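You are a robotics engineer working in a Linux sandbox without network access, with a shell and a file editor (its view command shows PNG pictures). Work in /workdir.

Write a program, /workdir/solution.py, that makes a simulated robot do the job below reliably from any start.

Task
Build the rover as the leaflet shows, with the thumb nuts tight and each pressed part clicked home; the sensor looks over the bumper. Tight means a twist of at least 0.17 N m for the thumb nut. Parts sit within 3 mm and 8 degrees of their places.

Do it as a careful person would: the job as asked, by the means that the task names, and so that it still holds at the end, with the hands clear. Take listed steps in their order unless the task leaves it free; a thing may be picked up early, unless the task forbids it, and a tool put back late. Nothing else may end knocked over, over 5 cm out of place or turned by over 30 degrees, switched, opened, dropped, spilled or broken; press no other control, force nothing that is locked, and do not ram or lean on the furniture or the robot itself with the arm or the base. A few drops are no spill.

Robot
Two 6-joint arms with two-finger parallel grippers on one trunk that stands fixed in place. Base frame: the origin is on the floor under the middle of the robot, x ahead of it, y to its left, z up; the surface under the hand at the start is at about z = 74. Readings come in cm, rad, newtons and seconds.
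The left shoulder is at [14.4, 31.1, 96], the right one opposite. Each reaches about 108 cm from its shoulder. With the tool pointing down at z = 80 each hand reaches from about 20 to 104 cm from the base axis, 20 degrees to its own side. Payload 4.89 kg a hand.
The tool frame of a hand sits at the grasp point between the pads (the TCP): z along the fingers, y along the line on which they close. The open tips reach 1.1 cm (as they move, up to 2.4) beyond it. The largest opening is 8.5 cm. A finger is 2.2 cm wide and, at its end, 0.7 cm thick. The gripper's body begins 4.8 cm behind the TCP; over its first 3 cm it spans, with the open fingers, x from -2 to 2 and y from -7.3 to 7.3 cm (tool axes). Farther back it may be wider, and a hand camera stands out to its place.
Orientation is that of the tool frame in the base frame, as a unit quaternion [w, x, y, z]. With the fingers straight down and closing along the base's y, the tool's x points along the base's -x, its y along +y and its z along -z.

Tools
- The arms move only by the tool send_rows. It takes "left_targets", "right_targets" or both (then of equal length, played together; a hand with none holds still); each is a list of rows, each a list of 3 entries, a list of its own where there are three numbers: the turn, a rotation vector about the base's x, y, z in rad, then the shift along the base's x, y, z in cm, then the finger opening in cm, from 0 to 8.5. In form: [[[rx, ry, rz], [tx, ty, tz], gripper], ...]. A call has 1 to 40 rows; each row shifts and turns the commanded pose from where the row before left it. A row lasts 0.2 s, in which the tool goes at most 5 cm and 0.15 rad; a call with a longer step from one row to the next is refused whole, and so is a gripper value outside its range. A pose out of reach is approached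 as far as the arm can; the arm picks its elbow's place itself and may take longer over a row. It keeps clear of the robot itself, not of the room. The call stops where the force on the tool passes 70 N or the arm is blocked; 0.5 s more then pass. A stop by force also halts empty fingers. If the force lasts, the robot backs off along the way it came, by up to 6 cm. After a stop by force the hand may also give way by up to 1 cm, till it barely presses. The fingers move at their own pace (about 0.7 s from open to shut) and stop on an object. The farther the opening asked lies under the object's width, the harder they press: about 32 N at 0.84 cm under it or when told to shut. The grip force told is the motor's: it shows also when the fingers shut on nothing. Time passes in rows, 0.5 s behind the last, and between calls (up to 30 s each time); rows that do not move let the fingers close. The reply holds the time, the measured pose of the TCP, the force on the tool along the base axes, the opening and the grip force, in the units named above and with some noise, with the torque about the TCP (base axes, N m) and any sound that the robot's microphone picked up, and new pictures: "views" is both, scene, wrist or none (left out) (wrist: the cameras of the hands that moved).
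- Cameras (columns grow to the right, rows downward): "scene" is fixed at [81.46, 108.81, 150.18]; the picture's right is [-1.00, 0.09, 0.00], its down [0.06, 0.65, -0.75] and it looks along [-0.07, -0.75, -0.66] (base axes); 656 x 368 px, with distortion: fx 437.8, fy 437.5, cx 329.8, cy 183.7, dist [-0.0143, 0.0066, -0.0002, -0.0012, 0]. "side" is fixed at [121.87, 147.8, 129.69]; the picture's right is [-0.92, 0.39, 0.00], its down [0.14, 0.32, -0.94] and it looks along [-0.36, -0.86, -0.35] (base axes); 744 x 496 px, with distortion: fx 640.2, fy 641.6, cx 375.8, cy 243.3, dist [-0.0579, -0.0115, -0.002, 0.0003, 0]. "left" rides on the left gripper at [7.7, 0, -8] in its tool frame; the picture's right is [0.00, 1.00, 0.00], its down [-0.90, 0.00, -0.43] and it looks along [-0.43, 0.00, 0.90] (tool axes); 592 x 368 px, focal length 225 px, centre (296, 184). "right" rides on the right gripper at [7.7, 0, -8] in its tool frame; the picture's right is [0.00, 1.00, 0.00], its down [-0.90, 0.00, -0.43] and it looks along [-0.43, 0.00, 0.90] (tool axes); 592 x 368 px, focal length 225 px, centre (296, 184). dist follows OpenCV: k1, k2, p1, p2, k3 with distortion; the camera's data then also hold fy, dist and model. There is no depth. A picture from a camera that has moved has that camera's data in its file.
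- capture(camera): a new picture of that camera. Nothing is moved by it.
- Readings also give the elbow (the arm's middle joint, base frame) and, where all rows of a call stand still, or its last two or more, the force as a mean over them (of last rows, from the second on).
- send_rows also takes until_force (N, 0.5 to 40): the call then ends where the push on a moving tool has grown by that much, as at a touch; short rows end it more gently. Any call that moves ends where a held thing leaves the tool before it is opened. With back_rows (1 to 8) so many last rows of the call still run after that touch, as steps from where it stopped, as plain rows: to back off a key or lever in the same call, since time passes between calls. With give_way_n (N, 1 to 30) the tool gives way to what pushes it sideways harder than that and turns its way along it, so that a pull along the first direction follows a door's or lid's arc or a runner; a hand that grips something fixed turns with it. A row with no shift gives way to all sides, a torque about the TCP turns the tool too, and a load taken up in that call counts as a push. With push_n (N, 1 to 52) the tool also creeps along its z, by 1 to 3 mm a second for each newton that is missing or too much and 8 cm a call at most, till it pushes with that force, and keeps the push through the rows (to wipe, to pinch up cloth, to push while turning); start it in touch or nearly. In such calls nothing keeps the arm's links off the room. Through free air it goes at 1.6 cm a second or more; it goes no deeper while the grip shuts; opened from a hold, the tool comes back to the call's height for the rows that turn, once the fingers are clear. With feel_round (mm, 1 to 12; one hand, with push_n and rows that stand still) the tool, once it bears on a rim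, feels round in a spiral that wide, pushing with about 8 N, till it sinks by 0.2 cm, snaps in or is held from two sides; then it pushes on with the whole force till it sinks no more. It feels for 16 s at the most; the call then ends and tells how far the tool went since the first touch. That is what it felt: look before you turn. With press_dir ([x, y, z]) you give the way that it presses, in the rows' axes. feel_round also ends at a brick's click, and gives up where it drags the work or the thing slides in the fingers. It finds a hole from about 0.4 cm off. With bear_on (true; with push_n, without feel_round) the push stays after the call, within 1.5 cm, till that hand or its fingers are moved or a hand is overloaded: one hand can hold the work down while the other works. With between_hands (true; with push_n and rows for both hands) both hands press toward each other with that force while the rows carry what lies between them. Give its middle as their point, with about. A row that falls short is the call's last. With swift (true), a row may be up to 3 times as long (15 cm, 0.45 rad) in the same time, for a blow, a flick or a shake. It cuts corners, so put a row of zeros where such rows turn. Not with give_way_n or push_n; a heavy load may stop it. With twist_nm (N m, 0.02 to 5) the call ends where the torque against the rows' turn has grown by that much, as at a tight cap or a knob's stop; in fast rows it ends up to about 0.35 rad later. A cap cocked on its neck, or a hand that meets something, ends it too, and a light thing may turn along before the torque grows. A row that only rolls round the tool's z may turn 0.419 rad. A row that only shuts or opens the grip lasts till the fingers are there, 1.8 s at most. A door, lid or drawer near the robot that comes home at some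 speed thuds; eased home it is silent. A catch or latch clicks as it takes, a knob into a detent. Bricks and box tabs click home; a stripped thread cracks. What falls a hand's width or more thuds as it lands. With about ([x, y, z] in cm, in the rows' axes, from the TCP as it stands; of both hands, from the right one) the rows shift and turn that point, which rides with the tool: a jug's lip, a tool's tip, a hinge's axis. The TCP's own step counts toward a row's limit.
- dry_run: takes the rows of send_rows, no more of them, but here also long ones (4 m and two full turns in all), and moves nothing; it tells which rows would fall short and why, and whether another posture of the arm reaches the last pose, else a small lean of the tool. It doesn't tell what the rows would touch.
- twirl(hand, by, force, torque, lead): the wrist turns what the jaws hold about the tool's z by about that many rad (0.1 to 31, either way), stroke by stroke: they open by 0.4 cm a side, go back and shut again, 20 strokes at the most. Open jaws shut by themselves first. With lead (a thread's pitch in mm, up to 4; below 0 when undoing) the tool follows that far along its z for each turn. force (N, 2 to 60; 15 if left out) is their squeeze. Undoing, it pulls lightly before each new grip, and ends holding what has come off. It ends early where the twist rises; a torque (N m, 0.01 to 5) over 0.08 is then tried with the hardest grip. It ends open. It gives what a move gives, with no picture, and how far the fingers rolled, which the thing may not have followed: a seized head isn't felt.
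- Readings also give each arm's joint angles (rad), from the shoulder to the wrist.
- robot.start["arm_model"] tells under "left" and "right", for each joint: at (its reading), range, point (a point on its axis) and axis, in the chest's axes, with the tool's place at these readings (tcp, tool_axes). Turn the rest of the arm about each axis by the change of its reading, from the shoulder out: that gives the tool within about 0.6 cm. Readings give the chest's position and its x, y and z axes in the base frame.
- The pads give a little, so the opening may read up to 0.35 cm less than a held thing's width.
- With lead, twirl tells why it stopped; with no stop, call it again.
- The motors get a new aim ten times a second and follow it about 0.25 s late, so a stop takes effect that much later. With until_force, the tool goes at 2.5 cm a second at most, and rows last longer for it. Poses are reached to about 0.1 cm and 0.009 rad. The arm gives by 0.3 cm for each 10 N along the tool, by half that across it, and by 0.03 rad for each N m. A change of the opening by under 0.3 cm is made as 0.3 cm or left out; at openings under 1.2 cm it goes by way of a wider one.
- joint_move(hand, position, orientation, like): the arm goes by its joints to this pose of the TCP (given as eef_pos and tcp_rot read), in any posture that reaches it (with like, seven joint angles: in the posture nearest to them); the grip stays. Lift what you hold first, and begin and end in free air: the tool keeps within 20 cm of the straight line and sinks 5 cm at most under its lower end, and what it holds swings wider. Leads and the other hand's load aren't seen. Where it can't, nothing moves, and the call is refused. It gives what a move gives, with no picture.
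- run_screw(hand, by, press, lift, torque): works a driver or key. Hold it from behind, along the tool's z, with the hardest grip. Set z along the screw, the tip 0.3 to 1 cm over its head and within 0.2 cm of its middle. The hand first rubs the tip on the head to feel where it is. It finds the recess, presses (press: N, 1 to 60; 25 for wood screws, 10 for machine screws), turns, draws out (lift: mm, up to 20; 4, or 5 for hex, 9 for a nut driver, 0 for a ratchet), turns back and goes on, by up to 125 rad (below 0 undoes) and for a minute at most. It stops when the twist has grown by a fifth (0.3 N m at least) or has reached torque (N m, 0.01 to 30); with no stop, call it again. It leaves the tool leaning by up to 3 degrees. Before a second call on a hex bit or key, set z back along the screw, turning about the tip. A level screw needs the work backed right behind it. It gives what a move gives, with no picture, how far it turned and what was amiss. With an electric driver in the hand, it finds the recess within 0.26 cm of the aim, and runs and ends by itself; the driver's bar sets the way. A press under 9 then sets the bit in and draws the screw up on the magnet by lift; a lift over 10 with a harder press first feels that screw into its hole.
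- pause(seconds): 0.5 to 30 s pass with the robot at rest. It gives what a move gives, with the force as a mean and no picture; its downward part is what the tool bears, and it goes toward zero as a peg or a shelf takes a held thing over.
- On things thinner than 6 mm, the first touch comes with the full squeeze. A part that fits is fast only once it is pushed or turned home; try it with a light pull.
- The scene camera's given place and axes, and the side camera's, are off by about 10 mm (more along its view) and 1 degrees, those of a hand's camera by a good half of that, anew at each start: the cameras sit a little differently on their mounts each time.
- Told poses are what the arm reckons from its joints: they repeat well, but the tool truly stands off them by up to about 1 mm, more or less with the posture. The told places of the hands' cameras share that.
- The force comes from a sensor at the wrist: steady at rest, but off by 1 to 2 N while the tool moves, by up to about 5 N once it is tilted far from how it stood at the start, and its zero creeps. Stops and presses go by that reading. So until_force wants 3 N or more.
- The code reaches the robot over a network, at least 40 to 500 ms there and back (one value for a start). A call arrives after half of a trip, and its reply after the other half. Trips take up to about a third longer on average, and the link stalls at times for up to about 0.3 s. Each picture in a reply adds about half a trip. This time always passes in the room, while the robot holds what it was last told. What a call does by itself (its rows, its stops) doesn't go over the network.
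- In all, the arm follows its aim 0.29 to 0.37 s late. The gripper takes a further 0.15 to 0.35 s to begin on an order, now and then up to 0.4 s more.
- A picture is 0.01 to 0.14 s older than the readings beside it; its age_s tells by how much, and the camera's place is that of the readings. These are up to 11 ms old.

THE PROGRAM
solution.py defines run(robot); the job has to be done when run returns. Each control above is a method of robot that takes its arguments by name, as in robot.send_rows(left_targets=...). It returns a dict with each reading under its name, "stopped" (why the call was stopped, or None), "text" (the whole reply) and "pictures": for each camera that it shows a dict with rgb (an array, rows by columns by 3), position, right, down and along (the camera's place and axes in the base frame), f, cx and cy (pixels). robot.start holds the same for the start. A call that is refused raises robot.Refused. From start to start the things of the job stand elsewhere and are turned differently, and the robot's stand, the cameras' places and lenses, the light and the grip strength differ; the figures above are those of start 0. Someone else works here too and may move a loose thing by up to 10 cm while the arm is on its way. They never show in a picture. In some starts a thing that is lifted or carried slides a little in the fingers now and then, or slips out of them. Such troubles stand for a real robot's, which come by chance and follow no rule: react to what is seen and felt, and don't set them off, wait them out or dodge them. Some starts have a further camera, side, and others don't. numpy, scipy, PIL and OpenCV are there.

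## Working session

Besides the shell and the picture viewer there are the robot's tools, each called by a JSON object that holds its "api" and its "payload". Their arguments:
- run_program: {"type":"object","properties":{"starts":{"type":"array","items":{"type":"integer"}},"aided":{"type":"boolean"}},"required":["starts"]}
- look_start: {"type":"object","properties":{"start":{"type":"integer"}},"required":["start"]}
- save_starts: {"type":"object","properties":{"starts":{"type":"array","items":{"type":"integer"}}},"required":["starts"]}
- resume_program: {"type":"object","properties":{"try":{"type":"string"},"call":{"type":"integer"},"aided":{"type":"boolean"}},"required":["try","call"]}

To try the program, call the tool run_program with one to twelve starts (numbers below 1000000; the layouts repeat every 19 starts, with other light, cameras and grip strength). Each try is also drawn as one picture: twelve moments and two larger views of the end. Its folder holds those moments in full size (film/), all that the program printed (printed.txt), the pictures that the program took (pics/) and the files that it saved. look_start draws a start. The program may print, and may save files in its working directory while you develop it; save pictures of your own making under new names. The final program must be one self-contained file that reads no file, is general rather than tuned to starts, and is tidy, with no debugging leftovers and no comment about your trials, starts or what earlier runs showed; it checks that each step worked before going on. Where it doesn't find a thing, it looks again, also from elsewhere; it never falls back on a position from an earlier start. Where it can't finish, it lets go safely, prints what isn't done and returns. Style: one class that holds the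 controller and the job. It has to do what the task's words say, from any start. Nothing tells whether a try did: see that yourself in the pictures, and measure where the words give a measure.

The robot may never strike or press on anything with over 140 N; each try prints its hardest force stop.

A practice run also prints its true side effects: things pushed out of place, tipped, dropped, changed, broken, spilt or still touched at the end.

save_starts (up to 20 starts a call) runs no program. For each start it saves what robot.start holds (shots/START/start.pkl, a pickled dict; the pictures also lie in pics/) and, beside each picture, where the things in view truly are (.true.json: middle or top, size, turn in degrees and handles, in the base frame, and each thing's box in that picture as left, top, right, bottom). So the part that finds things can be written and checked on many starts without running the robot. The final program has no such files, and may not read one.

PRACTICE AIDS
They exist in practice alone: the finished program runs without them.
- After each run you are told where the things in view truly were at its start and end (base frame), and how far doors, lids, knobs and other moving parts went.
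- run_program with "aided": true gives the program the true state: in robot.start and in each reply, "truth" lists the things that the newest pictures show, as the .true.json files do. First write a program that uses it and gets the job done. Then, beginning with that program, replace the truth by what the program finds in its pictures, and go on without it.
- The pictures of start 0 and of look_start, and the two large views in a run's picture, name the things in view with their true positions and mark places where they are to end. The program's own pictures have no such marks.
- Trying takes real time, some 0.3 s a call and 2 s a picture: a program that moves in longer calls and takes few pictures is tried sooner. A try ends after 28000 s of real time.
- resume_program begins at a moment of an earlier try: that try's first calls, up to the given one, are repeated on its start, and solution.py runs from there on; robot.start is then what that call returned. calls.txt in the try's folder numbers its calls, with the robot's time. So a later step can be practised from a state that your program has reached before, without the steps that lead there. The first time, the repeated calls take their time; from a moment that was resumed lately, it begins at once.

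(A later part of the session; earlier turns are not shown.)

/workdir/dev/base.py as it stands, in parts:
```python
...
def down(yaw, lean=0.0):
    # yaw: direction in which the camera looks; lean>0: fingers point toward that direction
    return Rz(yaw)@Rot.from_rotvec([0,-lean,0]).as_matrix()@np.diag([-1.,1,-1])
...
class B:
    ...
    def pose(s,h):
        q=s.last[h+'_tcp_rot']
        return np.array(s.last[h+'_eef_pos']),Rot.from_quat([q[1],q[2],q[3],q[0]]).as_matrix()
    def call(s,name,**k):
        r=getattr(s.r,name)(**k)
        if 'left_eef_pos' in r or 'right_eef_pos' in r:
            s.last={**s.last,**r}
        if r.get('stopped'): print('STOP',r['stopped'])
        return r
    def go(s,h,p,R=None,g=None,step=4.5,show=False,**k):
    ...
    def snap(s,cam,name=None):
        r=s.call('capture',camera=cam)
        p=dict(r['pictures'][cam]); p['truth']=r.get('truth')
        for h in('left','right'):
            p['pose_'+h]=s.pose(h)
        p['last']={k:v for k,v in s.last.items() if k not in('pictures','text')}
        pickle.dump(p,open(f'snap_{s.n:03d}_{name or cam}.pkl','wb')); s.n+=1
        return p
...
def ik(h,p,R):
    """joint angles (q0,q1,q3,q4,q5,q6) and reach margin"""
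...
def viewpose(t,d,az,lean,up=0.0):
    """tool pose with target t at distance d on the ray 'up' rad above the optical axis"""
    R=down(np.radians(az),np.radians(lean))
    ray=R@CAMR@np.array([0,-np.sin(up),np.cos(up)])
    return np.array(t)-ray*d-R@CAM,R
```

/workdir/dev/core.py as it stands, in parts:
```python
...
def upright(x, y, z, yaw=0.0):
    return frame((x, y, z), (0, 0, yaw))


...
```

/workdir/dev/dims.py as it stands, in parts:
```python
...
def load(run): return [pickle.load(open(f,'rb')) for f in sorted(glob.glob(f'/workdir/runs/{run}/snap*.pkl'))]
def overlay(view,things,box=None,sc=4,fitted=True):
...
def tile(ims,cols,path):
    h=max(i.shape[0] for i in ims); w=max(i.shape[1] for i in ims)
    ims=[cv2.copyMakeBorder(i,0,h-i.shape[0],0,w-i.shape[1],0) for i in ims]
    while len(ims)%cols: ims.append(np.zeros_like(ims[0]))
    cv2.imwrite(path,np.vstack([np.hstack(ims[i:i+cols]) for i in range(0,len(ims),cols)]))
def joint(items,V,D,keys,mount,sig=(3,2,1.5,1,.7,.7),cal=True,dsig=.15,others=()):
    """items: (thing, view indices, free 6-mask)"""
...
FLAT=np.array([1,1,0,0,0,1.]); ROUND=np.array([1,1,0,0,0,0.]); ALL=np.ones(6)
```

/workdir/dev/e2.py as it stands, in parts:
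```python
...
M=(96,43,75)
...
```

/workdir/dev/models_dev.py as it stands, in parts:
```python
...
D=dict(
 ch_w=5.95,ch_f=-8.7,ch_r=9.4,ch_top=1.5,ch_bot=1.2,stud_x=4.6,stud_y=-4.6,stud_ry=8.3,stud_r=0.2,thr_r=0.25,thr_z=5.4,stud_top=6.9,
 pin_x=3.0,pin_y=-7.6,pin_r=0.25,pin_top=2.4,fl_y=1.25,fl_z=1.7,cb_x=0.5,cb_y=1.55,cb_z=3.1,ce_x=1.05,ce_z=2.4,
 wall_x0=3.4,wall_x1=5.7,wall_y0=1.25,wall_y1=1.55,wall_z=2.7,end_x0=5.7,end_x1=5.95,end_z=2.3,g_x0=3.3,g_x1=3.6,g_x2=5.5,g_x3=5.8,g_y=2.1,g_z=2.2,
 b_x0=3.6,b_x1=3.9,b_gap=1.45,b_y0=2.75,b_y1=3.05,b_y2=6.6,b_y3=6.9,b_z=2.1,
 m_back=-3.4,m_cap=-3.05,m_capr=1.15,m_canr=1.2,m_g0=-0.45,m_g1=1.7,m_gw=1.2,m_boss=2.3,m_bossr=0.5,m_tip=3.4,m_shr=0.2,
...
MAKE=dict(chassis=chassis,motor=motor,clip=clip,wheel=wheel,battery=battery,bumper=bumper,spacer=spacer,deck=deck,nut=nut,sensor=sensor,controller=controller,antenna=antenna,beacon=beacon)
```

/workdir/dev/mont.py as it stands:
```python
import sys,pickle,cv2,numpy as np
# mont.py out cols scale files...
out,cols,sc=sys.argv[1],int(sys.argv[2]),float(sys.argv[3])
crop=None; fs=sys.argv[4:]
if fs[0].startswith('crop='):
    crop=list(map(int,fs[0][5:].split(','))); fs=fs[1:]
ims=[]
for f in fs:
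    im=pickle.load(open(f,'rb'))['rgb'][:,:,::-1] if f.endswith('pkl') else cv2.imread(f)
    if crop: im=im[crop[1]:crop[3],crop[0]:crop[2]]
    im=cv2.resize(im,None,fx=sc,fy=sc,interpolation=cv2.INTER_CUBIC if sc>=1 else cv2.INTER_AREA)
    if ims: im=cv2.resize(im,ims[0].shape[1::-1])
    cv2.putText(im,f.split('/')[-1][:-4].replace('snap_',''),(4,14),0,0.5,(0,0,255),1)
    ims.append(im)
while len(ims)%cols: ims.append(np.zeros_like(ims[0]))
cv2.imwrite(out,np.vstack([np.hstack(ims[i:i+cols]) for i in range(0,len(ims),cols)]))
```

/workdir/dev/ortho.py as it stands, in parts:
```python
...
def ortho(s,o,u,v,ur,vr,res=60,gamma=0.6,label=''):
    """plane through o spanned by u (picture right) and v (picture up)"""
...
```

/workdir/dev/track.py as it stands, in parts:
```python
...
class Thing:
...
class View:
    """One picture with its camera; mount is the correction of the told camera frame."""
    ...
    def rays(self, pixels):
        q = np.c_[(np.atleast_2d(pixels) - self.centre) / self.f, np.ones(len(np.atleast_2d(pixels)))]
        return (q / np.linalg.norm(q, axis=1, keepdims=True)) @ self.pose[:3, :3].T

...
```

View /workdir/v/a.png

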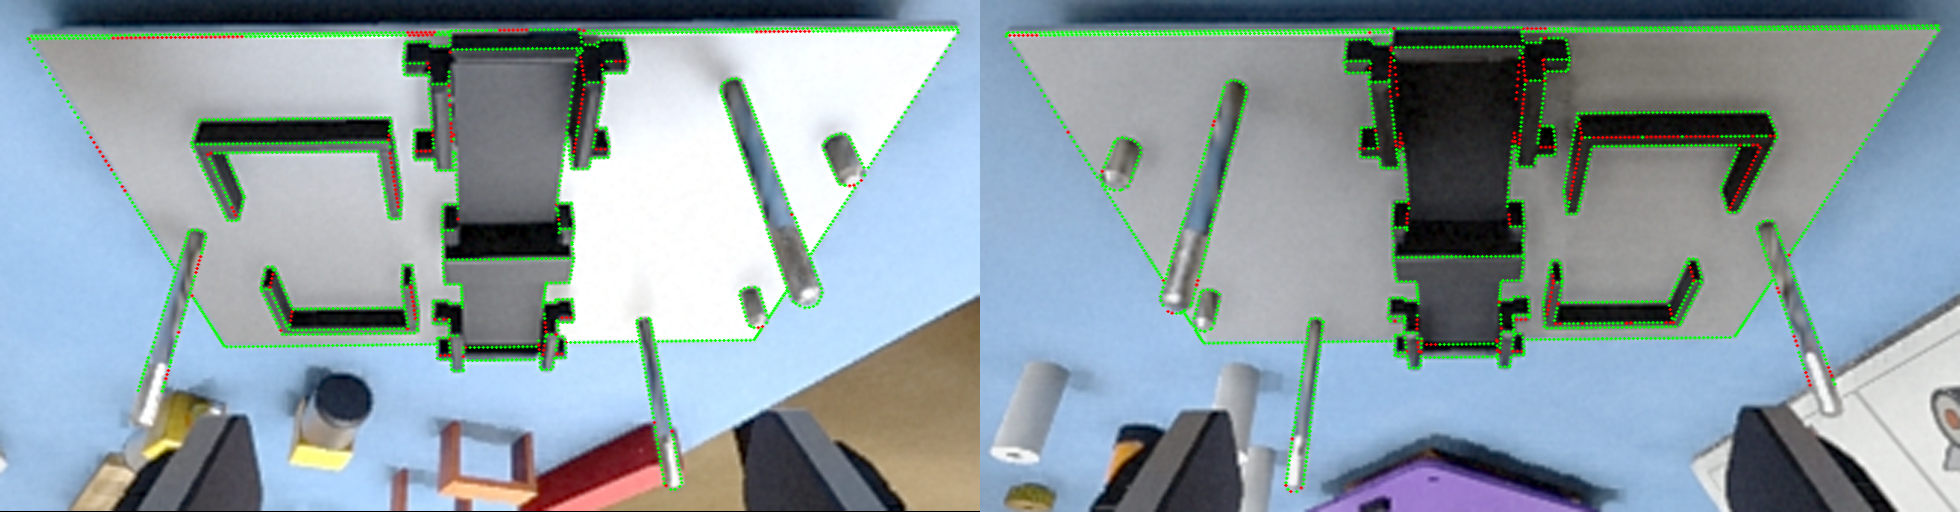

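```bash
cd /workdir/dev; python3 -c "
import pickle
for s in range(19):
    d=pickle.load(open(f'../shots/{s}/start.pkl','rb'))['pictures']
    print([(d[h]['f'],d[h]['cx'],d[h].get('dist')) for h in ('left','right')],end=' ')
"; cat > d2.py <<'E'
from dims import *
S=load('003_start0'); D1,mount,chp=pickle.load(open('d1.pkl','rb')); D.update(D1); mount[6]=0
D.update(end_x0=5.7,ch_bot=1.25)
V=[View(s,mount) for s in S]
r=np.radians
ch=Thing('chassis',None,chp)
def T(k,x,y,yaw=0,z=74): return Thing(k,MAKE[k](D),upright(x,y,z,r(yaw)))
def tri(obs):
    A=np.zeros((3,3));b=np.zeros(3)
    for i,(u,v) in obs:
        d=V[i].rays([(u/1.7+110,v/1.7)])[0]; M=np.eye(3)-np.outer(d,d); A+=M;b+=M@V[i].pose[:3,3]
    return np.linalg.solve(A,b)
print()
print('co',[tri([(39,a),(40,b)]) for a,b in(((208,229),(206,259)),((337,230),(338,259)),((213,335),(221,322)),((336,336),(335,323)))])
print('be',tri([(39,(468,250)),(40,(466,285)),(41,(318,272))]))
print('se',tri([(33,(312,254)),(38,(694-646,855-510))]),tri([(33,(358,274)),(38,(739-646,865-510))]),tri([(33,(275,285)),(38,(668-646,878-510))]))
print('an',tri([(32,(325,393)),(33,(399,490))]),tri([(32,(322,252)),(33,(389,406))]))
E
python3 d2.py
```

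```text
[(225.4, 296.0, None), (225.4, 296.0, None)] [(225.4, 296.0, None), (225.4, 296.0, None)] [(225.4, 296.0, None), (225.4, 296.0, None)] [(225.4, 296.0, None), (225.4, 296.0, None)] [(225.4, 296.0, None), (225.4, 296.0, None)] [(225.4, 296.0, None), (225.4, 296.0, None)] [(225.4, 296.0, None), (225.4, 296.0, None)] [(225.4, 296.0, None), (225.4, 296.0, None)] [(225.4, 296.0, None), (225.4, 296.0, None)] [(225.4, 296.0, None), (225.4, 296.0, None)] [(225.4, 296.0, None), (225.4, 296.0, None)] [(225.4, 296.0, None), (225.4, 296.0, None)] [(225.4, 296.0, None), (225.4, 296.0, None)] [(225.4, 296.0, None), (225.4, 296.0, None)] [(225.4, 296.0, None), (225.4, 296.0, None)] [(225.4, 296.0, None), (225.4, 296.0, None)] [(225.4, 296.0, None), (225.4, 296.0, None)] [(225.4, 296.0, None), (225.4, 296.0, None)] [(225.4, 296.0, None), (225.4, 296.0, None)] 
co [array([55.929, 14.751, 76.077]), array([58.772, 19.485, 76.053]), array([59.972, 12.082, 76.004]), array([62.966, 17.081, 76.08 ])]
be [62.149 23.737 76.956]
se [46.72  -1.12  75.939] [48.785 -0.012 75.965] [46.608 -2.832 76.973]
an [67.31  -5.734 81.566] [66.998 -5.565 75.031]
```

```bash
cd /workdir/dev; cat > d3.py <<'E'
from dims import *
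import dims
S=load('003_start0'); D1,mount,chp=pickle.load(open('d1.pkl','rb')); D.update({k:v for k,v in D1.items()}); mount[6]=0
D.update(end_x0=5.7,ch_bot=1.25,co_x=2.75,co_y=2.45,co_z=2.03,co_sx=2.1,co_s0=0,co_s1=2.05,co_bx=1.4,co_by=-1.3,co_br=.36,se_ex=1.17,se_ez=1.95,se_z=3.0,se_x=2.2,se_y=.8,se_ey=1.3,se_er=.8,se_dr=.62,a_z3=7.55,a_z0=1.0,a_z1=3.4,a_z2=3.8,a_r0=.85,be_z3=3.3,be_z2=3.1,be_z1=2.6)
V=[View(s,mount) for s in S]
r=np.radians
ch=Thing('chassis',None,chp)
def T(k,x,y,yaw=0,z=74): return Thing(k,MAKE[k](D),upright(x,y,z,r(yaw)))
O=dict(ch=(ch,range(1,13),FLAT),
 m1=(T('motor',94,44.2,45),[3,4,5,13,14,15,16,17,18],FLAT), m2=(T('motor',100,42.1,205),[13,14,15,16],FLAT),
 c1=(T('clip',88.6,49.9,-134),[1,5,13,15,16,17,18],FLAT), c2=(T('clip',93.7,54.7,-135),[13,15,16,17,18,19,20,21],FLAT),
 w1=(T('wheel',107.2,49.8,213,77.6),[14,15,16,22,23,24,25],np.array([1,1,1,0,0,1])), w2=(T('wheel',112,52.5,33,77.6),[22,23,24,25],np.array([1,1,1,0,0,1])),
 ba=(T('battery',105.6,60.3,-142),[13,17,18,22,23,24,25],FLAT), bu=(T('bumper',84.8,55.6,-143),[17,18,19,20,21],FLAT),
 s1=(T('spacer',70.2,27.2),[1,2,39,40,41,42],ROUND), s2=(T('spacer',63.1,30.2),[39,40,41,42],ROUND), s3=(T('spacer',65.8,19.4),[26,39,40,41,42],ROUND),
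 de=(T('deck',73.5,9.7,-152,75.6),range(26,32),np.array([1,1,1,0,0,1])),
 n1=(T('nut',50.5,19.6),[37,38,39,40,41],ROUND), n2=(T('nut',52.9,10.6),[33,37,38,39,40],ROUND), n3=(T('nut',44.8,14.6),[37,38,41],ROUND),
 se=(T('sensor',48.36,-1.72,-152),[33,34,35,36,37,38],FLAT), co=(T('controller',59.41,15.85,-121),[26,30,37,38,39,40,41,42],FLAT),
 an=(T('antenna',67.1,-5.6),[29,30,32,33,36],ROUND), be=(T('beacon',62.15,23.7),[37,38,39,40,41,42],ROUND))
items=list(O.values())
joint(items,V,D,[],mount,sig=(3,2,1.5))
fixed='ch_w ch_top ch_bot end_x0 m_back m_gw d_y0 d_z w_hz w_cz ba_b h_b'.split(); D['ch_w']=5.95; D['ch_top']=1.5
joint(items,V,D,[k for k in D if k not in fixed],mount,sig=(3,2,1.5,1,1,.7,.7))
pickle.dump((D,mount,{k:v[0].pose for k,v in O.items()}),open('d3.pkl','wb'))
th=[i[0] for i in items]
tile([overlay(V[i],[O[k][0]],sc=380) for k,i in (('m1',14),('m1',18),('c1',18),('w1',23),('w2',24),('ba',23),('bu',19),('s1',41),('de',27),('n1',40),('se',33),('se',36),('co',40),('an',32),('be',41))],5,'../v/a.png')
E
time python3 d3.py | tail -3
```

```text
rms 0.3553891631316342 mount [-0.368  0.244 -0.003  0.005  0.001  0.009  0.   ]
ch_f=-8.66 ch_r=9.35 stud_x=4.61 stud_y=-4.61 stud_ry=8.21 stud_r=0.22 thr_r=0.24 thr_z=5.21? stud_top=6.97 pin_x=3.01 pin_y=-7.52 pin_r=0.28 pin_top=2.67 fl_y=1.24 fl_z=1.64 cb_x=0.52 cb_y=1.63 cb_z=2.85 ce_x=1.08 ce_z=2.36 wall_x0=3.43 wall_x1=5.65 wall_y0=1.27 wall_y1=1.64 wall_z=2.66 end_x1=5.94 end_z=2.08 g_x0=3.27 g_x1=3.53 g_x2=5.49 g_x3=5.76 g_y=2.13 g_z=2.18 b_x0=3.63 b_x1=3.88 b_gap=1.44 b_y0=2.63 b_y1=2.88 b_y2=6.54 b_y3=6.79 b_z=2.28 m_cap=-3.08 m_capr=1.18 m_canr=1.21 m_g0=-0.63 m_g1=1.50 m_boss=2.17 m_bossr=0.20 m_tip=3.26 m_shr=0.12 c_w=0.90 c_y=2.08 c_in=1.74 c_z=3.11 c_zin=2.73 w_r=2.80 w_w=0.83 w_hub=2.20 w_cap=0.91 w_hole=0.26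 ba_x=3.33 ba_y=1.63 ba_z=2.23 ba_r=0.40? ba_lx=2.19 ba_ly=1.17 ba_l0=-2.09 bu_x=5.60 bu_y=1.09 bu_z=2.20 bu_r=0.50 sp_r=0.80 sp_z=3.66 sp_h=0.29 d_x=5.80 d_y1=7.79 d_r=0.80 d_hr=0.32 d_hx=4.61 d_hy=-6.32 d_hry=6.50 h_x=1.99 h_y0=-0.30 h_y1=0.89 h_z=1.47 s_x=1.09 s_y0=-6.81 s_y1=-6.23 s_z=1.25 pg_x=-4.21 pg_y=5.69 pg_r=0.59 pg_z=1.31 an_x=4.19 an_y=5.72 an_r=0.27 an_z=1.32? n_r=1.22 n_z=1.22 n_h=0.25 se_x=2.09 se_y=0.79 se_z=2.82 se_r=0.29? se_ex=1.15 se_ez=1.82 se_er=0.75 se_ey=1.29 se_dr=0.59 co_x=2.80 co_y=2.37 co_z=2.08 co_r=0.27 co_sx=2.18 co_s0=-0.19 co_s1=1.97 co_bx=1.40 co_by=-1.31 co_br=0.37 a_r0=1.05 a_z0=1.04 a_r1=0.72 a_z1=3.26? a_z2=3.78? a_r2=0.43 a_z3=7.59? a_r3=0.33 be_r0=1.14 be_z0=0.99 be_r1=1.09 be_z1=2.33? be_r2=0.88 be_z2=3.07? be_r3=0.30? be_z3=3.30?
chassis [82.368 34.227 74.   ] -110.36 [0. 0.]; motor [94.093 44.352 74.   ] 45.57 [0. 0.]; motor [100.012  42.192  74.   ] -154.93 [0. 0.]; clip [88.642 49.927 74.   ] -134.27 [0. 0.]; clip [93.686 54.8   74.   ] -135.19 [0. 0.]; wheel [107.229  49.845  77.674] -147.39 [0. 0.]; wheel [112.049  52.609  77.681] 32.8 [0. 0.]; battery [105.701  60.404  74.   ] -142.11 [0. 0.]; bumper [84.85  55.694 74.   ] -143.47 [0. 0.]; spacer [70.218 27.266 74.   ] 0.0 [0. 0.]; spacer [63.093 30.274 74.   ] 0.0 [0. 0.]; spacer [65.868 19.466 74.   ] 0.0 [0. 0.]; deck [73.601  9.736 75.631] -152.3 [0. 0.]; nut [50.51  19.625 74.   ] 0.0 [0. 0.]; nut [52.999 10.682 74.   ] 0.0 [0. 0.]; nut [44.839 14.641 74.   ] 0.0 [0. 0.]; sensor [48.385 -1.631 74.   ] -152.46 [0. 0.]; controller [59.347 15.884 74.   ] -120.73 [0. 0.]; antenna [67.216 -5.711 74.   ] 0.0 [0. 0.]; beacon [62.106 23.673 74.   ] 0.0 [0. 0.]; 
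real	1m6.642s
user	1m6.661s
sys	0m8.057s
```

View /workdir/v/a.png

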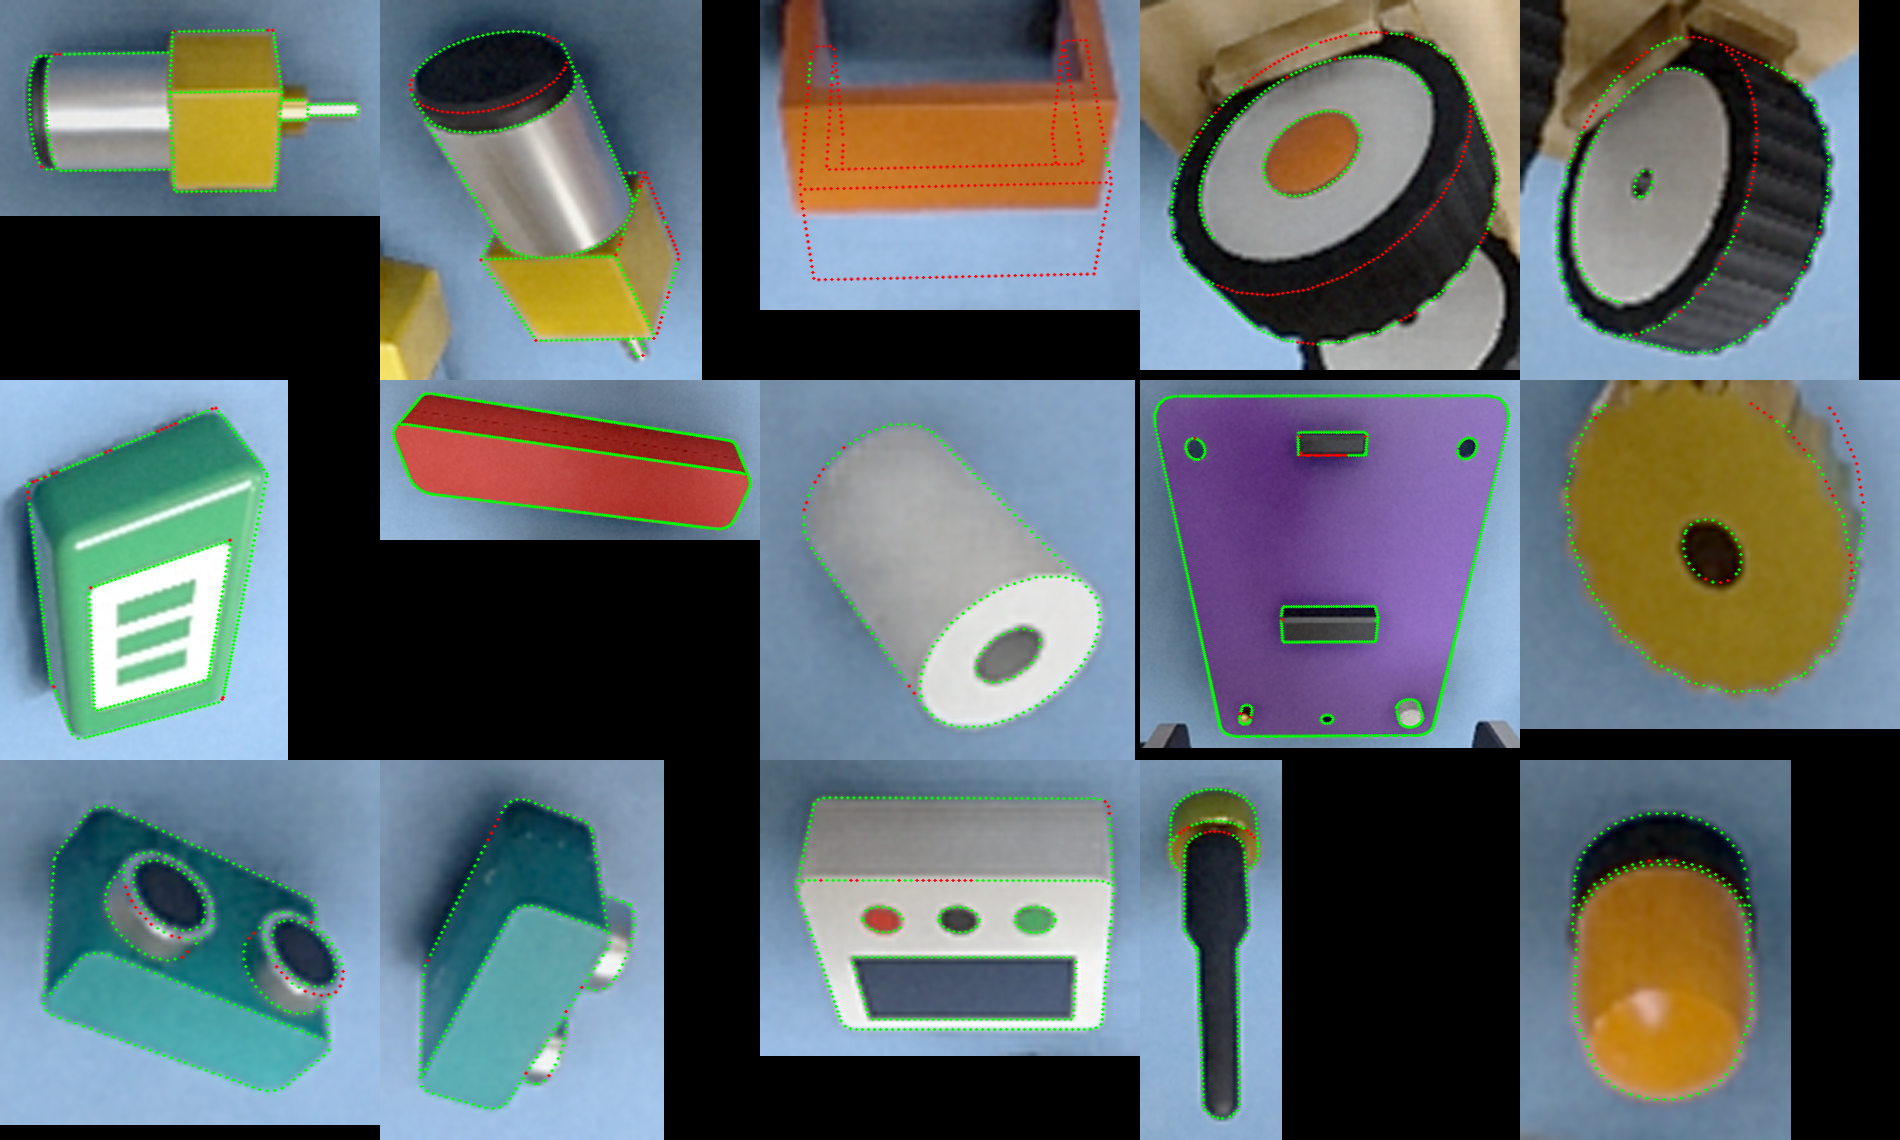

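```bash
cd /workdir
cat > dev/e3.py <<'E'
def run(robot):
    b=B(robot)
    def st(r,tag=''):
        print(tag,'t',r['t'],r['left_eef_pos'],r['left_tcp_rot'],'F',r['left_contact_force'],'gap',r['left_finger_gap'],r['left_grip_force'],r['stopped'])
    def rows(rs,**k):
        r=b.call('send_rows',left_targets=rs,**k); return r
    Z=[0,0,0]
    b.go('right',[40,-40,108])
    b.go('left',[72,42,90],down(0))
    for i in range(3): st(b.call('pause',seconds=0.5),'pause')
    for i in range(3): st(rows([[Z,Z,8.5]]),'zero')
    for d in (0.02,0.02,0.05,0.05,-0.05,-0.05,0.1,-0.1,0.5,-0.5):
        st(rows([[Z,[d,0,0],8.5]]),f'dx {d}'); st(b.call('pause',seconds=0.5),'   pause')
    for d in (0.002,0.005,-0.005,0.02):
        st(rows([[[0,0,d],Z,8.5]]+[[Z,Z,8.5]]*3),f'rz {d}')
    for g in (8.5,7,6,5,4,3,2,1,0):
        b.go('left',[72,42,77.5],down(0),g=g)
        st(rows([[Z,Z,g]]*3),'pre')
        b.snap('left',f'gap{g}')
        r=rows([[Z,[0,0,-0.1],g]]*35,until_force=4); st(r,f'touch {g}')
        if g in(8.5,): print(r['text'])
        st(b.call('pause',seconds=1),'   pause')
        st(rows([[Z,Z,g]]*3),'   zero')
        for k in range(2): st(rows([[Z,[0,0,-0.15],g]]+[[Z,Z,g]]*4),'   more')
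        b.go('left',[72,42,78],down(0),g=g)
    b.go('left',[60,42,100],down(0))
    b.go('left',[55,15,100],down(0),g=8.5)
    t=np.array([53,15,105.])
    for az,gs in((90,(8.5,)),(10,(8.5,4,0))):
        p,R=viewpose(t,24,90,50,0.1); print(p,ik('right',p,R))
        b.go('right',p,R)
        for g in gs:
            b.go('left',[55,15,100],down(np.radians(90-az if az!=10 else -90)),g=g); rows([[Z,Z,g]]*4)
            b.snap('right',f'hand{az}_{g}')
E
cat dev/base.py dev/e3.py > solution.py
```

```text
(no output)
```

{"api": "run_program", "payload": {"starts": [0]}}

```text
start 0: the program ran to its end; ended at 208 s after 129 calls; force stops 0; side effects: none; picture: runs/004_start0/film.png
truly, at the start (base frame, cm): rover chassis middle [82.7, 34.1, 77.4], turned -110.0 degrees; gear motor middle [94.0, 44.2, 75.2], turned 45.0 degrees; gear motor middle [100.0, 42.1, 75.2], turned 25.0 degrees; rover battery middle [105.6, 60.3, 75.1], turned -142.0 degrees; spacer middle [70.2, 27.2, 75.8], turned -119.0 degrees; spacer middle [63.1, 30.2, 75.8], turned -102.0 degrees; spacer middle [65.8, 19.4, 75.8], turned -105.0 degrees; rover deck middle [73.5, 9.7, 76.3], turned -152.0 degrees; motor clip middle [93.7, 54.7, 75.5], turned -135.0 degrees; rover wheel middle [112.0, 52.5, 77.6], turned -57.0 degrees; motor clip middle [88.6, 49.9, 75.5], turned -134.0 degrees; rover wheel middle [107.2, 49.8, 77.6], turned -57.0 degrees; bumper middle [84.8, 55.6, 75.1], turned -143.0 degrees; thumb nut middle [50.5, 19.6, 74.6], turned -167.0 degrees; thumb nut middle [52.9, 10.6, 74.6], turned -155.0 degrees; thumb nut middle [44.8, 14.6, 74.6], turned -106.0 degrees
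truly, at the end (base frame, cm): rover chassis middle [82.7, 34.1, 77.4], turned -110.0 degrees; gear motor middle [94.0, 44.2, 75.2], turned 45.0 degrees; gear motor middle [100.0, 42.1, 75.2], turned 25.0 degrees; rover battery middle [105.6, 60.3, 75.1], turned -142.0 degrees; spacer middle [70.2, 27.2, 75.8], turned -119.0 degrees; spacer middle [63.1, 30.2, 75.8], turned -102.0 degrees; spacer middle [65.8, 19.4, 75.8], turned -105.0 degrees; rover deck middle [73.5, 9.7, 76.3], turned -152.0 degrees; motor clip middle [93.7, 54.7, 75.5], turned -135.0 degrees; rover wheel middle [112.0, 52.5, 77.6], turned -57.0 degrees; motor clip middle [88.6, 49.9, 75.5], turned -134.0 degrees; rover wheel middle [107.2, 49.8, 77.6], turned -57.0 degrees; bumper middle [84.8, 55.6, 75.1], turned -143.0 degrees; thumb nut middle [50.5, 19.6, 74.6], turned -167.0 degrees; thumb nut middle [52.9, 10.6, 74.6], turned -155.0 degrees; thumb nut middle [44.8, 14.6, 74.6], turned -106.0 degrees
41.92, 76.46] [0.0, -0.003, 1.0, 0.0] F [0.4, 0.3, 1.0] gap 1.03 0.1 None
   zero t 164.0 [71.96, 41.92, 76.46] [0.0, -0.003, 1.0, 0.0] F [0.4, 0.3, 1.0] gap 1.03 0.0 None
   more t 165.9 [71.96, 41.92, 76.45] [0.0, -0.003, 1.0, 0.0] F [-0.2, 0.3, 3.3] gap 1.03 0.1 None
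   more t 167.7 [71.96, 41.92, 76.45] [0.0, -0.003, 1.0, 0.0] F [-1.5, 0.2, 7.8] gap 1.03 0.0 None
go left [72. 42. 78.] err [ 0.04  0.05 -0.31] [ 0.     0.002 -0.004] t 168.8
go left [72.  42.  77.5] err [-0.01 -0.01  0.05] [0.    0.002 0.006] t 170.5
pre t 172.0 [71.99, 41.99, 77.55] [-0.001, -0.003, 1.0, 0.0] F [0.4, 0.1, 0.7] gap 0.0 22.8 None
STOP stopped in row 15 (left hand): the force on the tool changed by as much as was asked; the commanded pose now lies on the row's line, as far along as the tool got
touch 0 t 175.8 [72.0, 42.0, 76.41] [-0.001, -0.003, 1.0, 0.0] F [0.4, 0.4, 1.5] gap 0.0 23.2 stopped in row 15 (left hand): the force on the tool changed by as much as was asked; the commanded pose now lies on the row's line, as far along as the tool got
   pause t 177.5 [72.0, 42.0, 76.41] [-0.001, -0.003, 1.0, 0.0] F [0.5, 0.2, 1.2] gap 0.0 23.3 None
   zero t 179.0 [72.0, 42.0, 76.41] [-0.001, -0.003, 1.0, 0.0] F [0.8, 0.6, 1.0] gap 0.0 23.0 None
   more t 180.9 [72.0, 42.0, 76.4] [-0.001, -0.003, 1.0, 0.0] F [-0.7, 0.1, 5.1] gap 0.0 23.0 None
   more t 182.8 [72.0, 42.0, 76.4] [-0.001, -0.003, 1.0, 0.0] F [-1.5, 0.2, 7.6] gap 0.0 23.6 None
go left [72. 42. 78.] err [-0.01 -0.01 -0.28] [ 0.     0.002 -0.004] t 183.8
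go left [ 60.  42. 100.] err [ 0.04  0.03 -0.01] [ 0.002 -0.004  0.004] t 185.9
go left [ 55.  15. 100.] err [-0.09 -0.08 -0.05] [ 0.002  0.    -0.002] t 188.1
[ 53.           3.5564079  114.04700036] (array([ 0.2719596 ,  0.13111057,  1.73961229,  2.18054217,  0.74085834,
       -1.16145939]), np.float64(28.94525469985077))
go right [ 53.     3.56 114.05] err [0.   0.09 0.  ] [-0.004  0.002 -0.001] t 191.6
go left [ 55.  15. 100.] err [ 0.06 -0.03 -0.05] [-0.002  0.    -0.002] t 192.7
[ 53.           3.5564079  114.04700036] (array([ 0.2719596 ,  0.13111057,  1.73961229,  2.18054217,  0.74085834,
       -1.16145939]), np.float64(28.94525469985077))
go right [ 53.     3.56 114.05] err [ 0.02  0.04 -0.04] [-0.002  0.001 -0.003] t 195.6
go left [ 55.  15. 100.] err [-0.02 -0.01  0.02] [ 0.003 -0.006  0.003] t 198.9
go left [ 55.  15. 100.] err [-0.02 -0.01  0.02] [0.004 0.004 0.003] t 202.6
go left [ 55.  15. 100.] err [-0.01 -0.02 -0.06] [ 0.003  0.003 -0.006] t 206.3
```

```bash
cd /workdir; R=runs/004_start0; sed -n 2,46p $R/printed.txt | cut -c1-130; grep -A22 -m1 "^touch 8.5" $R/printed.txt | cut -c1-170 | grep -v "right_\|chest"; grep -A4 "^touch [0-7]" $R/printed.txt | grep -v "zero\|--" | cut -c1-110 | grep "touch\|pause"; python3 dev/mont.py v/a.png 4 0.8 $R/snap_00[0468]*.pkl $R/snap_009* $R/snap_01*
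```

```text
go left [72. 42. 90.] err [-0.01  0.11  0.05] [0. 0. 0.] t 6.4
pause t 7.6 [71.99, 42.11, 90.05] [0.0, 0.0, 1.0, 0.0] F [0.0, 0.6, 0.2] gap 8.51 0.1 None
pause t 8.8 [71.99, 42.11, 90.05] [0.0, 0.0, 1.0, 0.0] F [-0.3, 0.7, 0.2] gap 8.51 0.1 None
pause t 10.0 [71.99, 42.11, 90.05] [0.0, 0.0, 1.0, 0.0] F [-0.3, 0.6, 0.2] gap 8.51 0.0 None
zero t 11.9 [71.97, 42.02, 89.95] [0.0, 0.0, 1.0, 0.0] F [-0.1, 0.3, 0.4] gap 8.51 0.1 None
zero t 13.0 [71.97, 42.05, 89.99] [0.0, 0.0, 1.0, 0.0] F [0.0, 0.3, 0.5] gap 8.51 0.0 None
zero t 14.1 [71.97, 42.05, 89.98] [0.0, 0.0, 1.0, 0.0] F [0.0, 0.2, 0.5] gap 8.51 0.0 None
dx 0.02 t 15.2 [71.97, 42.05, 89.99] [0.0, 0.0, 1.0, 0.0] F [0.0, 0.0, 0.4] gap 8.51 0.1 None
   pause t 16.4 [71.97, 42.05, 89.99] [0.0, 0.0, 1.0, 0.0] F [-0.2, 0.2, 0.7] gap 8.51 0.1 None
dx 0.02 t 17.4 [72.05, 42.01, 89.96] [0.0, 0.0, 1.0, 0.0] F [-0.5, -0.1, 0.1] gap 8.51 0.1 None
   pause t 18.7 [72.05, 42.02, 89.97] [0.0, 0.0, 1.0, 0.0] F [-0.4, 0.0, 0.2] gap 8.51 0.1 None
dx 0.05 t 19.8 [72.05, 42.02, 89.97] [0.0, 0.0, 1.0, 0.0] F [-0.5, 0.1, 0.1] gap 8.51 0.1 None
   pause t 21.0 [72.05, 42.02, 89.97] [0.0, 0.0, 1.0, 0.0] F [-0.3, 0.0, 0.4] gap 8.51 0.0 None
dx 0.05 t 22.1 [72.15, 42.03, 89.99] [0.0, 0.0, 1.0, 0.0] F [-0.4, -0.1, 0.5] gap 8.51 0.2 None
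   pause t 23.2 [72.15, 42.03, 89.99] [0.0, 0.0, 1.0, 0.0] F [-0.3, 0.0, 0.4] gap 8.51 0.1 None
dx -0.05 t 24.3 [72.15, 42.03, 89.99] [0.0, 0.0, 1.0, 0.0] F [0.1, 0.0, 0.5] gap 8.51 0.0 None
   pause t 25.5 [72.15, 42.04, 89.99] [0.0, 0.0, 1.0, 0.0] F [-0.2, 0.0, 0.4] gap 8.51 0.1 None
dx -0.05 t 26.5 [72.04, 42.04, 89.98] [0.0, 0.0, 1.0, 0.0] F [-0.1, 0.3, 0.4] gap 8.51 0.0 None
   pause t 27.7 [72.04, 42.04, 89.97] [0.0, 0.0, 1.0, 0.0] F [0.0, 0.3, 0.5] gap 8.51 0.0 None
dx 0.1 t 28.8 [72.15, 42.01, 89.99] [0.0, 0.0, 1.0, 0.0] F [0.3, 0.2, 0.4] gap 8.51 0.1 None
   pause t 29.9 [72.15, 42.01, 89.99] [0.0, 0.0, 1.0, 0.0] F [0.3, 0.1, 0.4] gap 8.51 0.0 None
dx -0.1 t 31.0 [72.03, 42.05, 90.0] [0.0, 0.0, 1.0, 0.0] F [0.1, 0.2, 0.4] gap 8.51 0.0 None
   pause t 32.2 [72.03, 42.05, 89.99] [0.0, 0.0, 1.0, 0.0] F [0.1, 0.2, 0.4] gap 8.51 0.0 None
dx 0.5 t 33.2 [72.58, 41.98, 89.99] [0.0, 0.0, 1.0, 0.0] F [0.0, 0.1, 0.7] gap 8.51 0.0 None
   pause t 34.5 [72.58, 41.98, 89.98] [0.0, 0.0, 1.0, 0.0] F [0.0, 0.1, 0.6] gap 8.51 0.1 None
dx -0.5 t 35.5 [72.06, 42.05, 89.97] [0.0, 0.0, 1.0, 0.0] F [0.3, 0.1, 0.5] gap 8.51 0.0 None
   pause t 36.7 [72.05, 42.05, 89.96] [0.0, 0.0, 1.0, 0.0] F [0.4, 0.1, 0.5] gap 8.51 0.1 None
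rz 0.002 t 38.3 [72.05, 42.05, 89.97] [0.0, 0.0, 1.0, 0.0] F [0.4, 0.1, 0.5] gap 8.51 0.1 None
rz 0.005 t 40.0 [72.05, 42.05, 89.97] [0.0, -0.004, 1.0, 0.0] F [0.4, 0.1, 0.3] gap 8.51 0.2 None
rz -0.005 t 41.6 [72.05, 42.05, 89.97] [0.0, 0.0, 1.0, 0.0] F [0.1, 0.2, 0.4] gap 8.51 0.2 None
rz 0.02 t 43.4 [72.05, 42.04, 89.97] [0.0, -0.012, 1.0, 0.0] F [0.4, 0.0, 0.5] gap 8.51 0.1 None
go left [72.  42.  77.5] err [-0.04  0.06 -0.01] [-0.002 -0.002 -0.004] t 44.9
pre t 46.4 [71.93, 42.06, 77.47] [0.001, 0.002, 1.0, -0.001] F [0.3, -0.1, 0.9] gap 8.51 0.0 None
STOP stopped in row 28 (left hand): the force on the tool changed by as much as was asked; the commanded pose now lies on the row'
touch 8.5 t 52.9 [71.97, 42.04, 75.1] [0.001, 0.002, 1.0, -0.001] F [0.3, 0.2, 1.6] gap 8.51 0.5 stopped in row 28 (left hand): th
t: 52.9
left_eef_pos: [71.97, 42.04, 75.1]
left_tcp_rot: [0.001, 0.002, 1.0, -0.001]
left_contact_force: [0.3, 0.2, 1.6]
left_wrist_torque: [0.01, 0.05, 0.02]
left_finger_gap: 8.51
left_grip_force: 0.5
left_joint angles: [-0.206, 0.716, 0.0, 1.677, 2.396, 1.569, -0.209]
left_elbow: [33.51, 47.0, 128.1]
right_eef_pos: [40.02, -40.05, 108.01]
touch 8.5 t 52.9 [71.97, 42.04, 75.1] [0.001, 0.002, 1.0, -0.001] F [0.3, 0.2, 1.6] gap 8.51 0.5 stopped in row 28 (left hand): the force on the tool changed by as much a
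t: 52.9
left_eef_pos: [71.97, 42.04, 75.1]
left_tcp_rot: [0.001, 0.002, 1.0, -0.001]
left_contact_force: [0.3, 0.2, 1.6]
left_wrist_torque: [0.01, 0.05, 0.02]
left_finger_gap: 8.51
left_grip_force: 0.5
left_joint angles: [-0.206, 0.716, 0.0, 1.677, 2.396, 1.569, -0.209]
left_elbow: [33.51, 47.0, 128.1]
left joints allow a turn about the tool's z of: [2.793, -3.142]
stopped in row 28 (left hand): the force on the tool changed by as much as was asked; the commanded pose now lies on the row's line, as far along as the tool got
   pause t 54.5 [71.97, 42.04, 75.11] [0.001, 0.002, 1.0, -0.001] F [0.4, 0.2, 1.3] gap 8.51 0.4 None
touch 7 t 69.5 [71.98, 42.04, 75.66] [-0.003, 0.002, 1.0, 0.0] F [0.4, 0.1, 1.6] gap 7.04 0.4 stopped in row 2
   pause t 71.2 [71.98, 42.03, 75.66] [-0.003, 0.002, 1.0, 0.0] F [0.4, 0.0, 1.1] gap 7.04 0.0 None
touch 6 t 85.4 [72.05, 42.0, 75.91] [0.002, -0.003, 1.0, 0.0] F [0.5, 0.0, 1.4] gap 6.05 0.3 stopped in row 20
   pause t 87.1 [72.05, 42.0, 75.91] [0.002, -0.003, 1.0, 0.0] F [0.7, 0.3, 1.2] gap 6.05 0.1 None
touch 5 t 101.1 [71.98, 41.92, 76.13] [-0.003, -0.003, 1.0, 0.0] F [0.8, 0.3, 2.0] gap 5.04 0.4 stopped in row
   pause t 102.8 [71.98, 41.92, 76.13] [-0.003, -0.003, 1.0, 0.0] F [1.0, 0.1, 1.1] gap 5.04 0.1 None
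touch 4 t 116.2 [72.02, 42.0, 76.26] [0.003, 0.002, 1.0, 0.0] F [1.1, 0.1, 1.3] gap 4.05 0.1 stopped in row 15
   pause t 117.9 [72.02, 42.0, 76.27] [0.003, 0.002, 1.0, 0.0] F [1.1, 0.1, 1.0] gap 4.05 0.1 None
touch 3 t 131.1 [71.97, 42.01, 76.38] [-0.001, 0.002, 1.0, 0.0] F [1.0, 0.1, 1.6] gap 3.04 0.0 stopped in row 
   pause t 132.9 [71.97, 42.01, 76.38] [-0.001, 0.002, 1.0, 0.0] F [1.0, 0.3, 1.0] gap 3.04 0.1 None
touch 2 t 146.2 [72.07, 41.98, 76.45] [-0.001, 0.002, 1.0, 0.0] F [0.8, 0.1, 1.2] gap 2.05 0.1 stopped in row 
   pause t 147.9 [72.07, 41.98, 76.45] [-0.001, 0.002, 1.0, 0.0] F [0.7, 0.0, 0.8] gap 2.05 0.0 None
touch 1 t 160.9 [71.96, 41.92, 76.46] [0.0, -0.003, 1.0, 0.0] F [0.4, 0.1, 1.3] gap 1.03 0.1 stopped in row 14
   pause t 162.6 [71.96, 41.92, 76.46] [0.0, -0.003, 1.0, 0.0] F [0.4, 0.3, 1.0] gap 1.03 0.1 None
touch 0 t 175.8 [72.0, 42.0, 76.41] [-0.001, -0.003, 1.0, 0.0] F [0.4, 0.4, 1.5] gap 0.0 23.2 stopped in row 1
   pause t 177.5 [72.0, 42.0, 76.41] [-0.001, -0.003, 1.0, 0.0] F [0.5, 0.2, 1.2] gap 0.0 23.3 None
```

View /workdir/v/a.png

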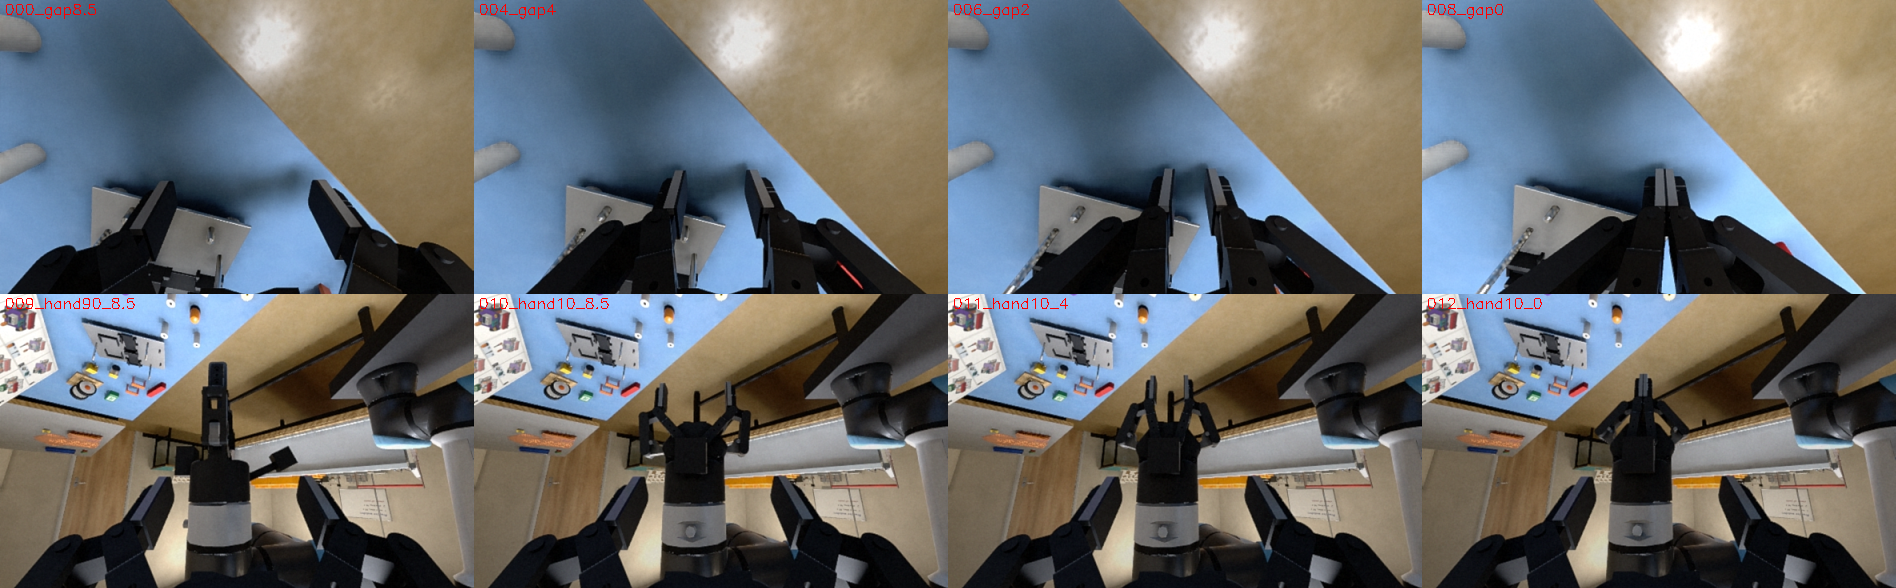

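```bash
cd /workdir/dev
python3 -c "
from dims import *
import ortho
S=load('004_start0'); ortho.CAL=np.zeros(7)
ims=[]
for i,ax in((9,0),(10,1),(11,1),(12,1)):
    p,R=S[i]['pose_left']; ims.append(ortho.ortho(S[i],p,R[:,ax],-R[:,2],(-10,11) if i==9 else (-8,8),(-3,19),28,gamma=.45,label=str(i)))
a=np.hstack(ims)
ims=[]
for i in(0,4,6):
    im=S[i]['rgb'][190:368,130:462,::-1]; ims.append(cv2.resize((255*(im/255)**.5).astype(np.uint8),(a.shape[1]//3,346),interpolation=cv2.INTER_CUBIC))
b=np.hstack(ims); cv2.imwrite('../v/a.png',np.vstack([a[:,:b.shape[1]],b]))
"
```

```text
(no output)
```

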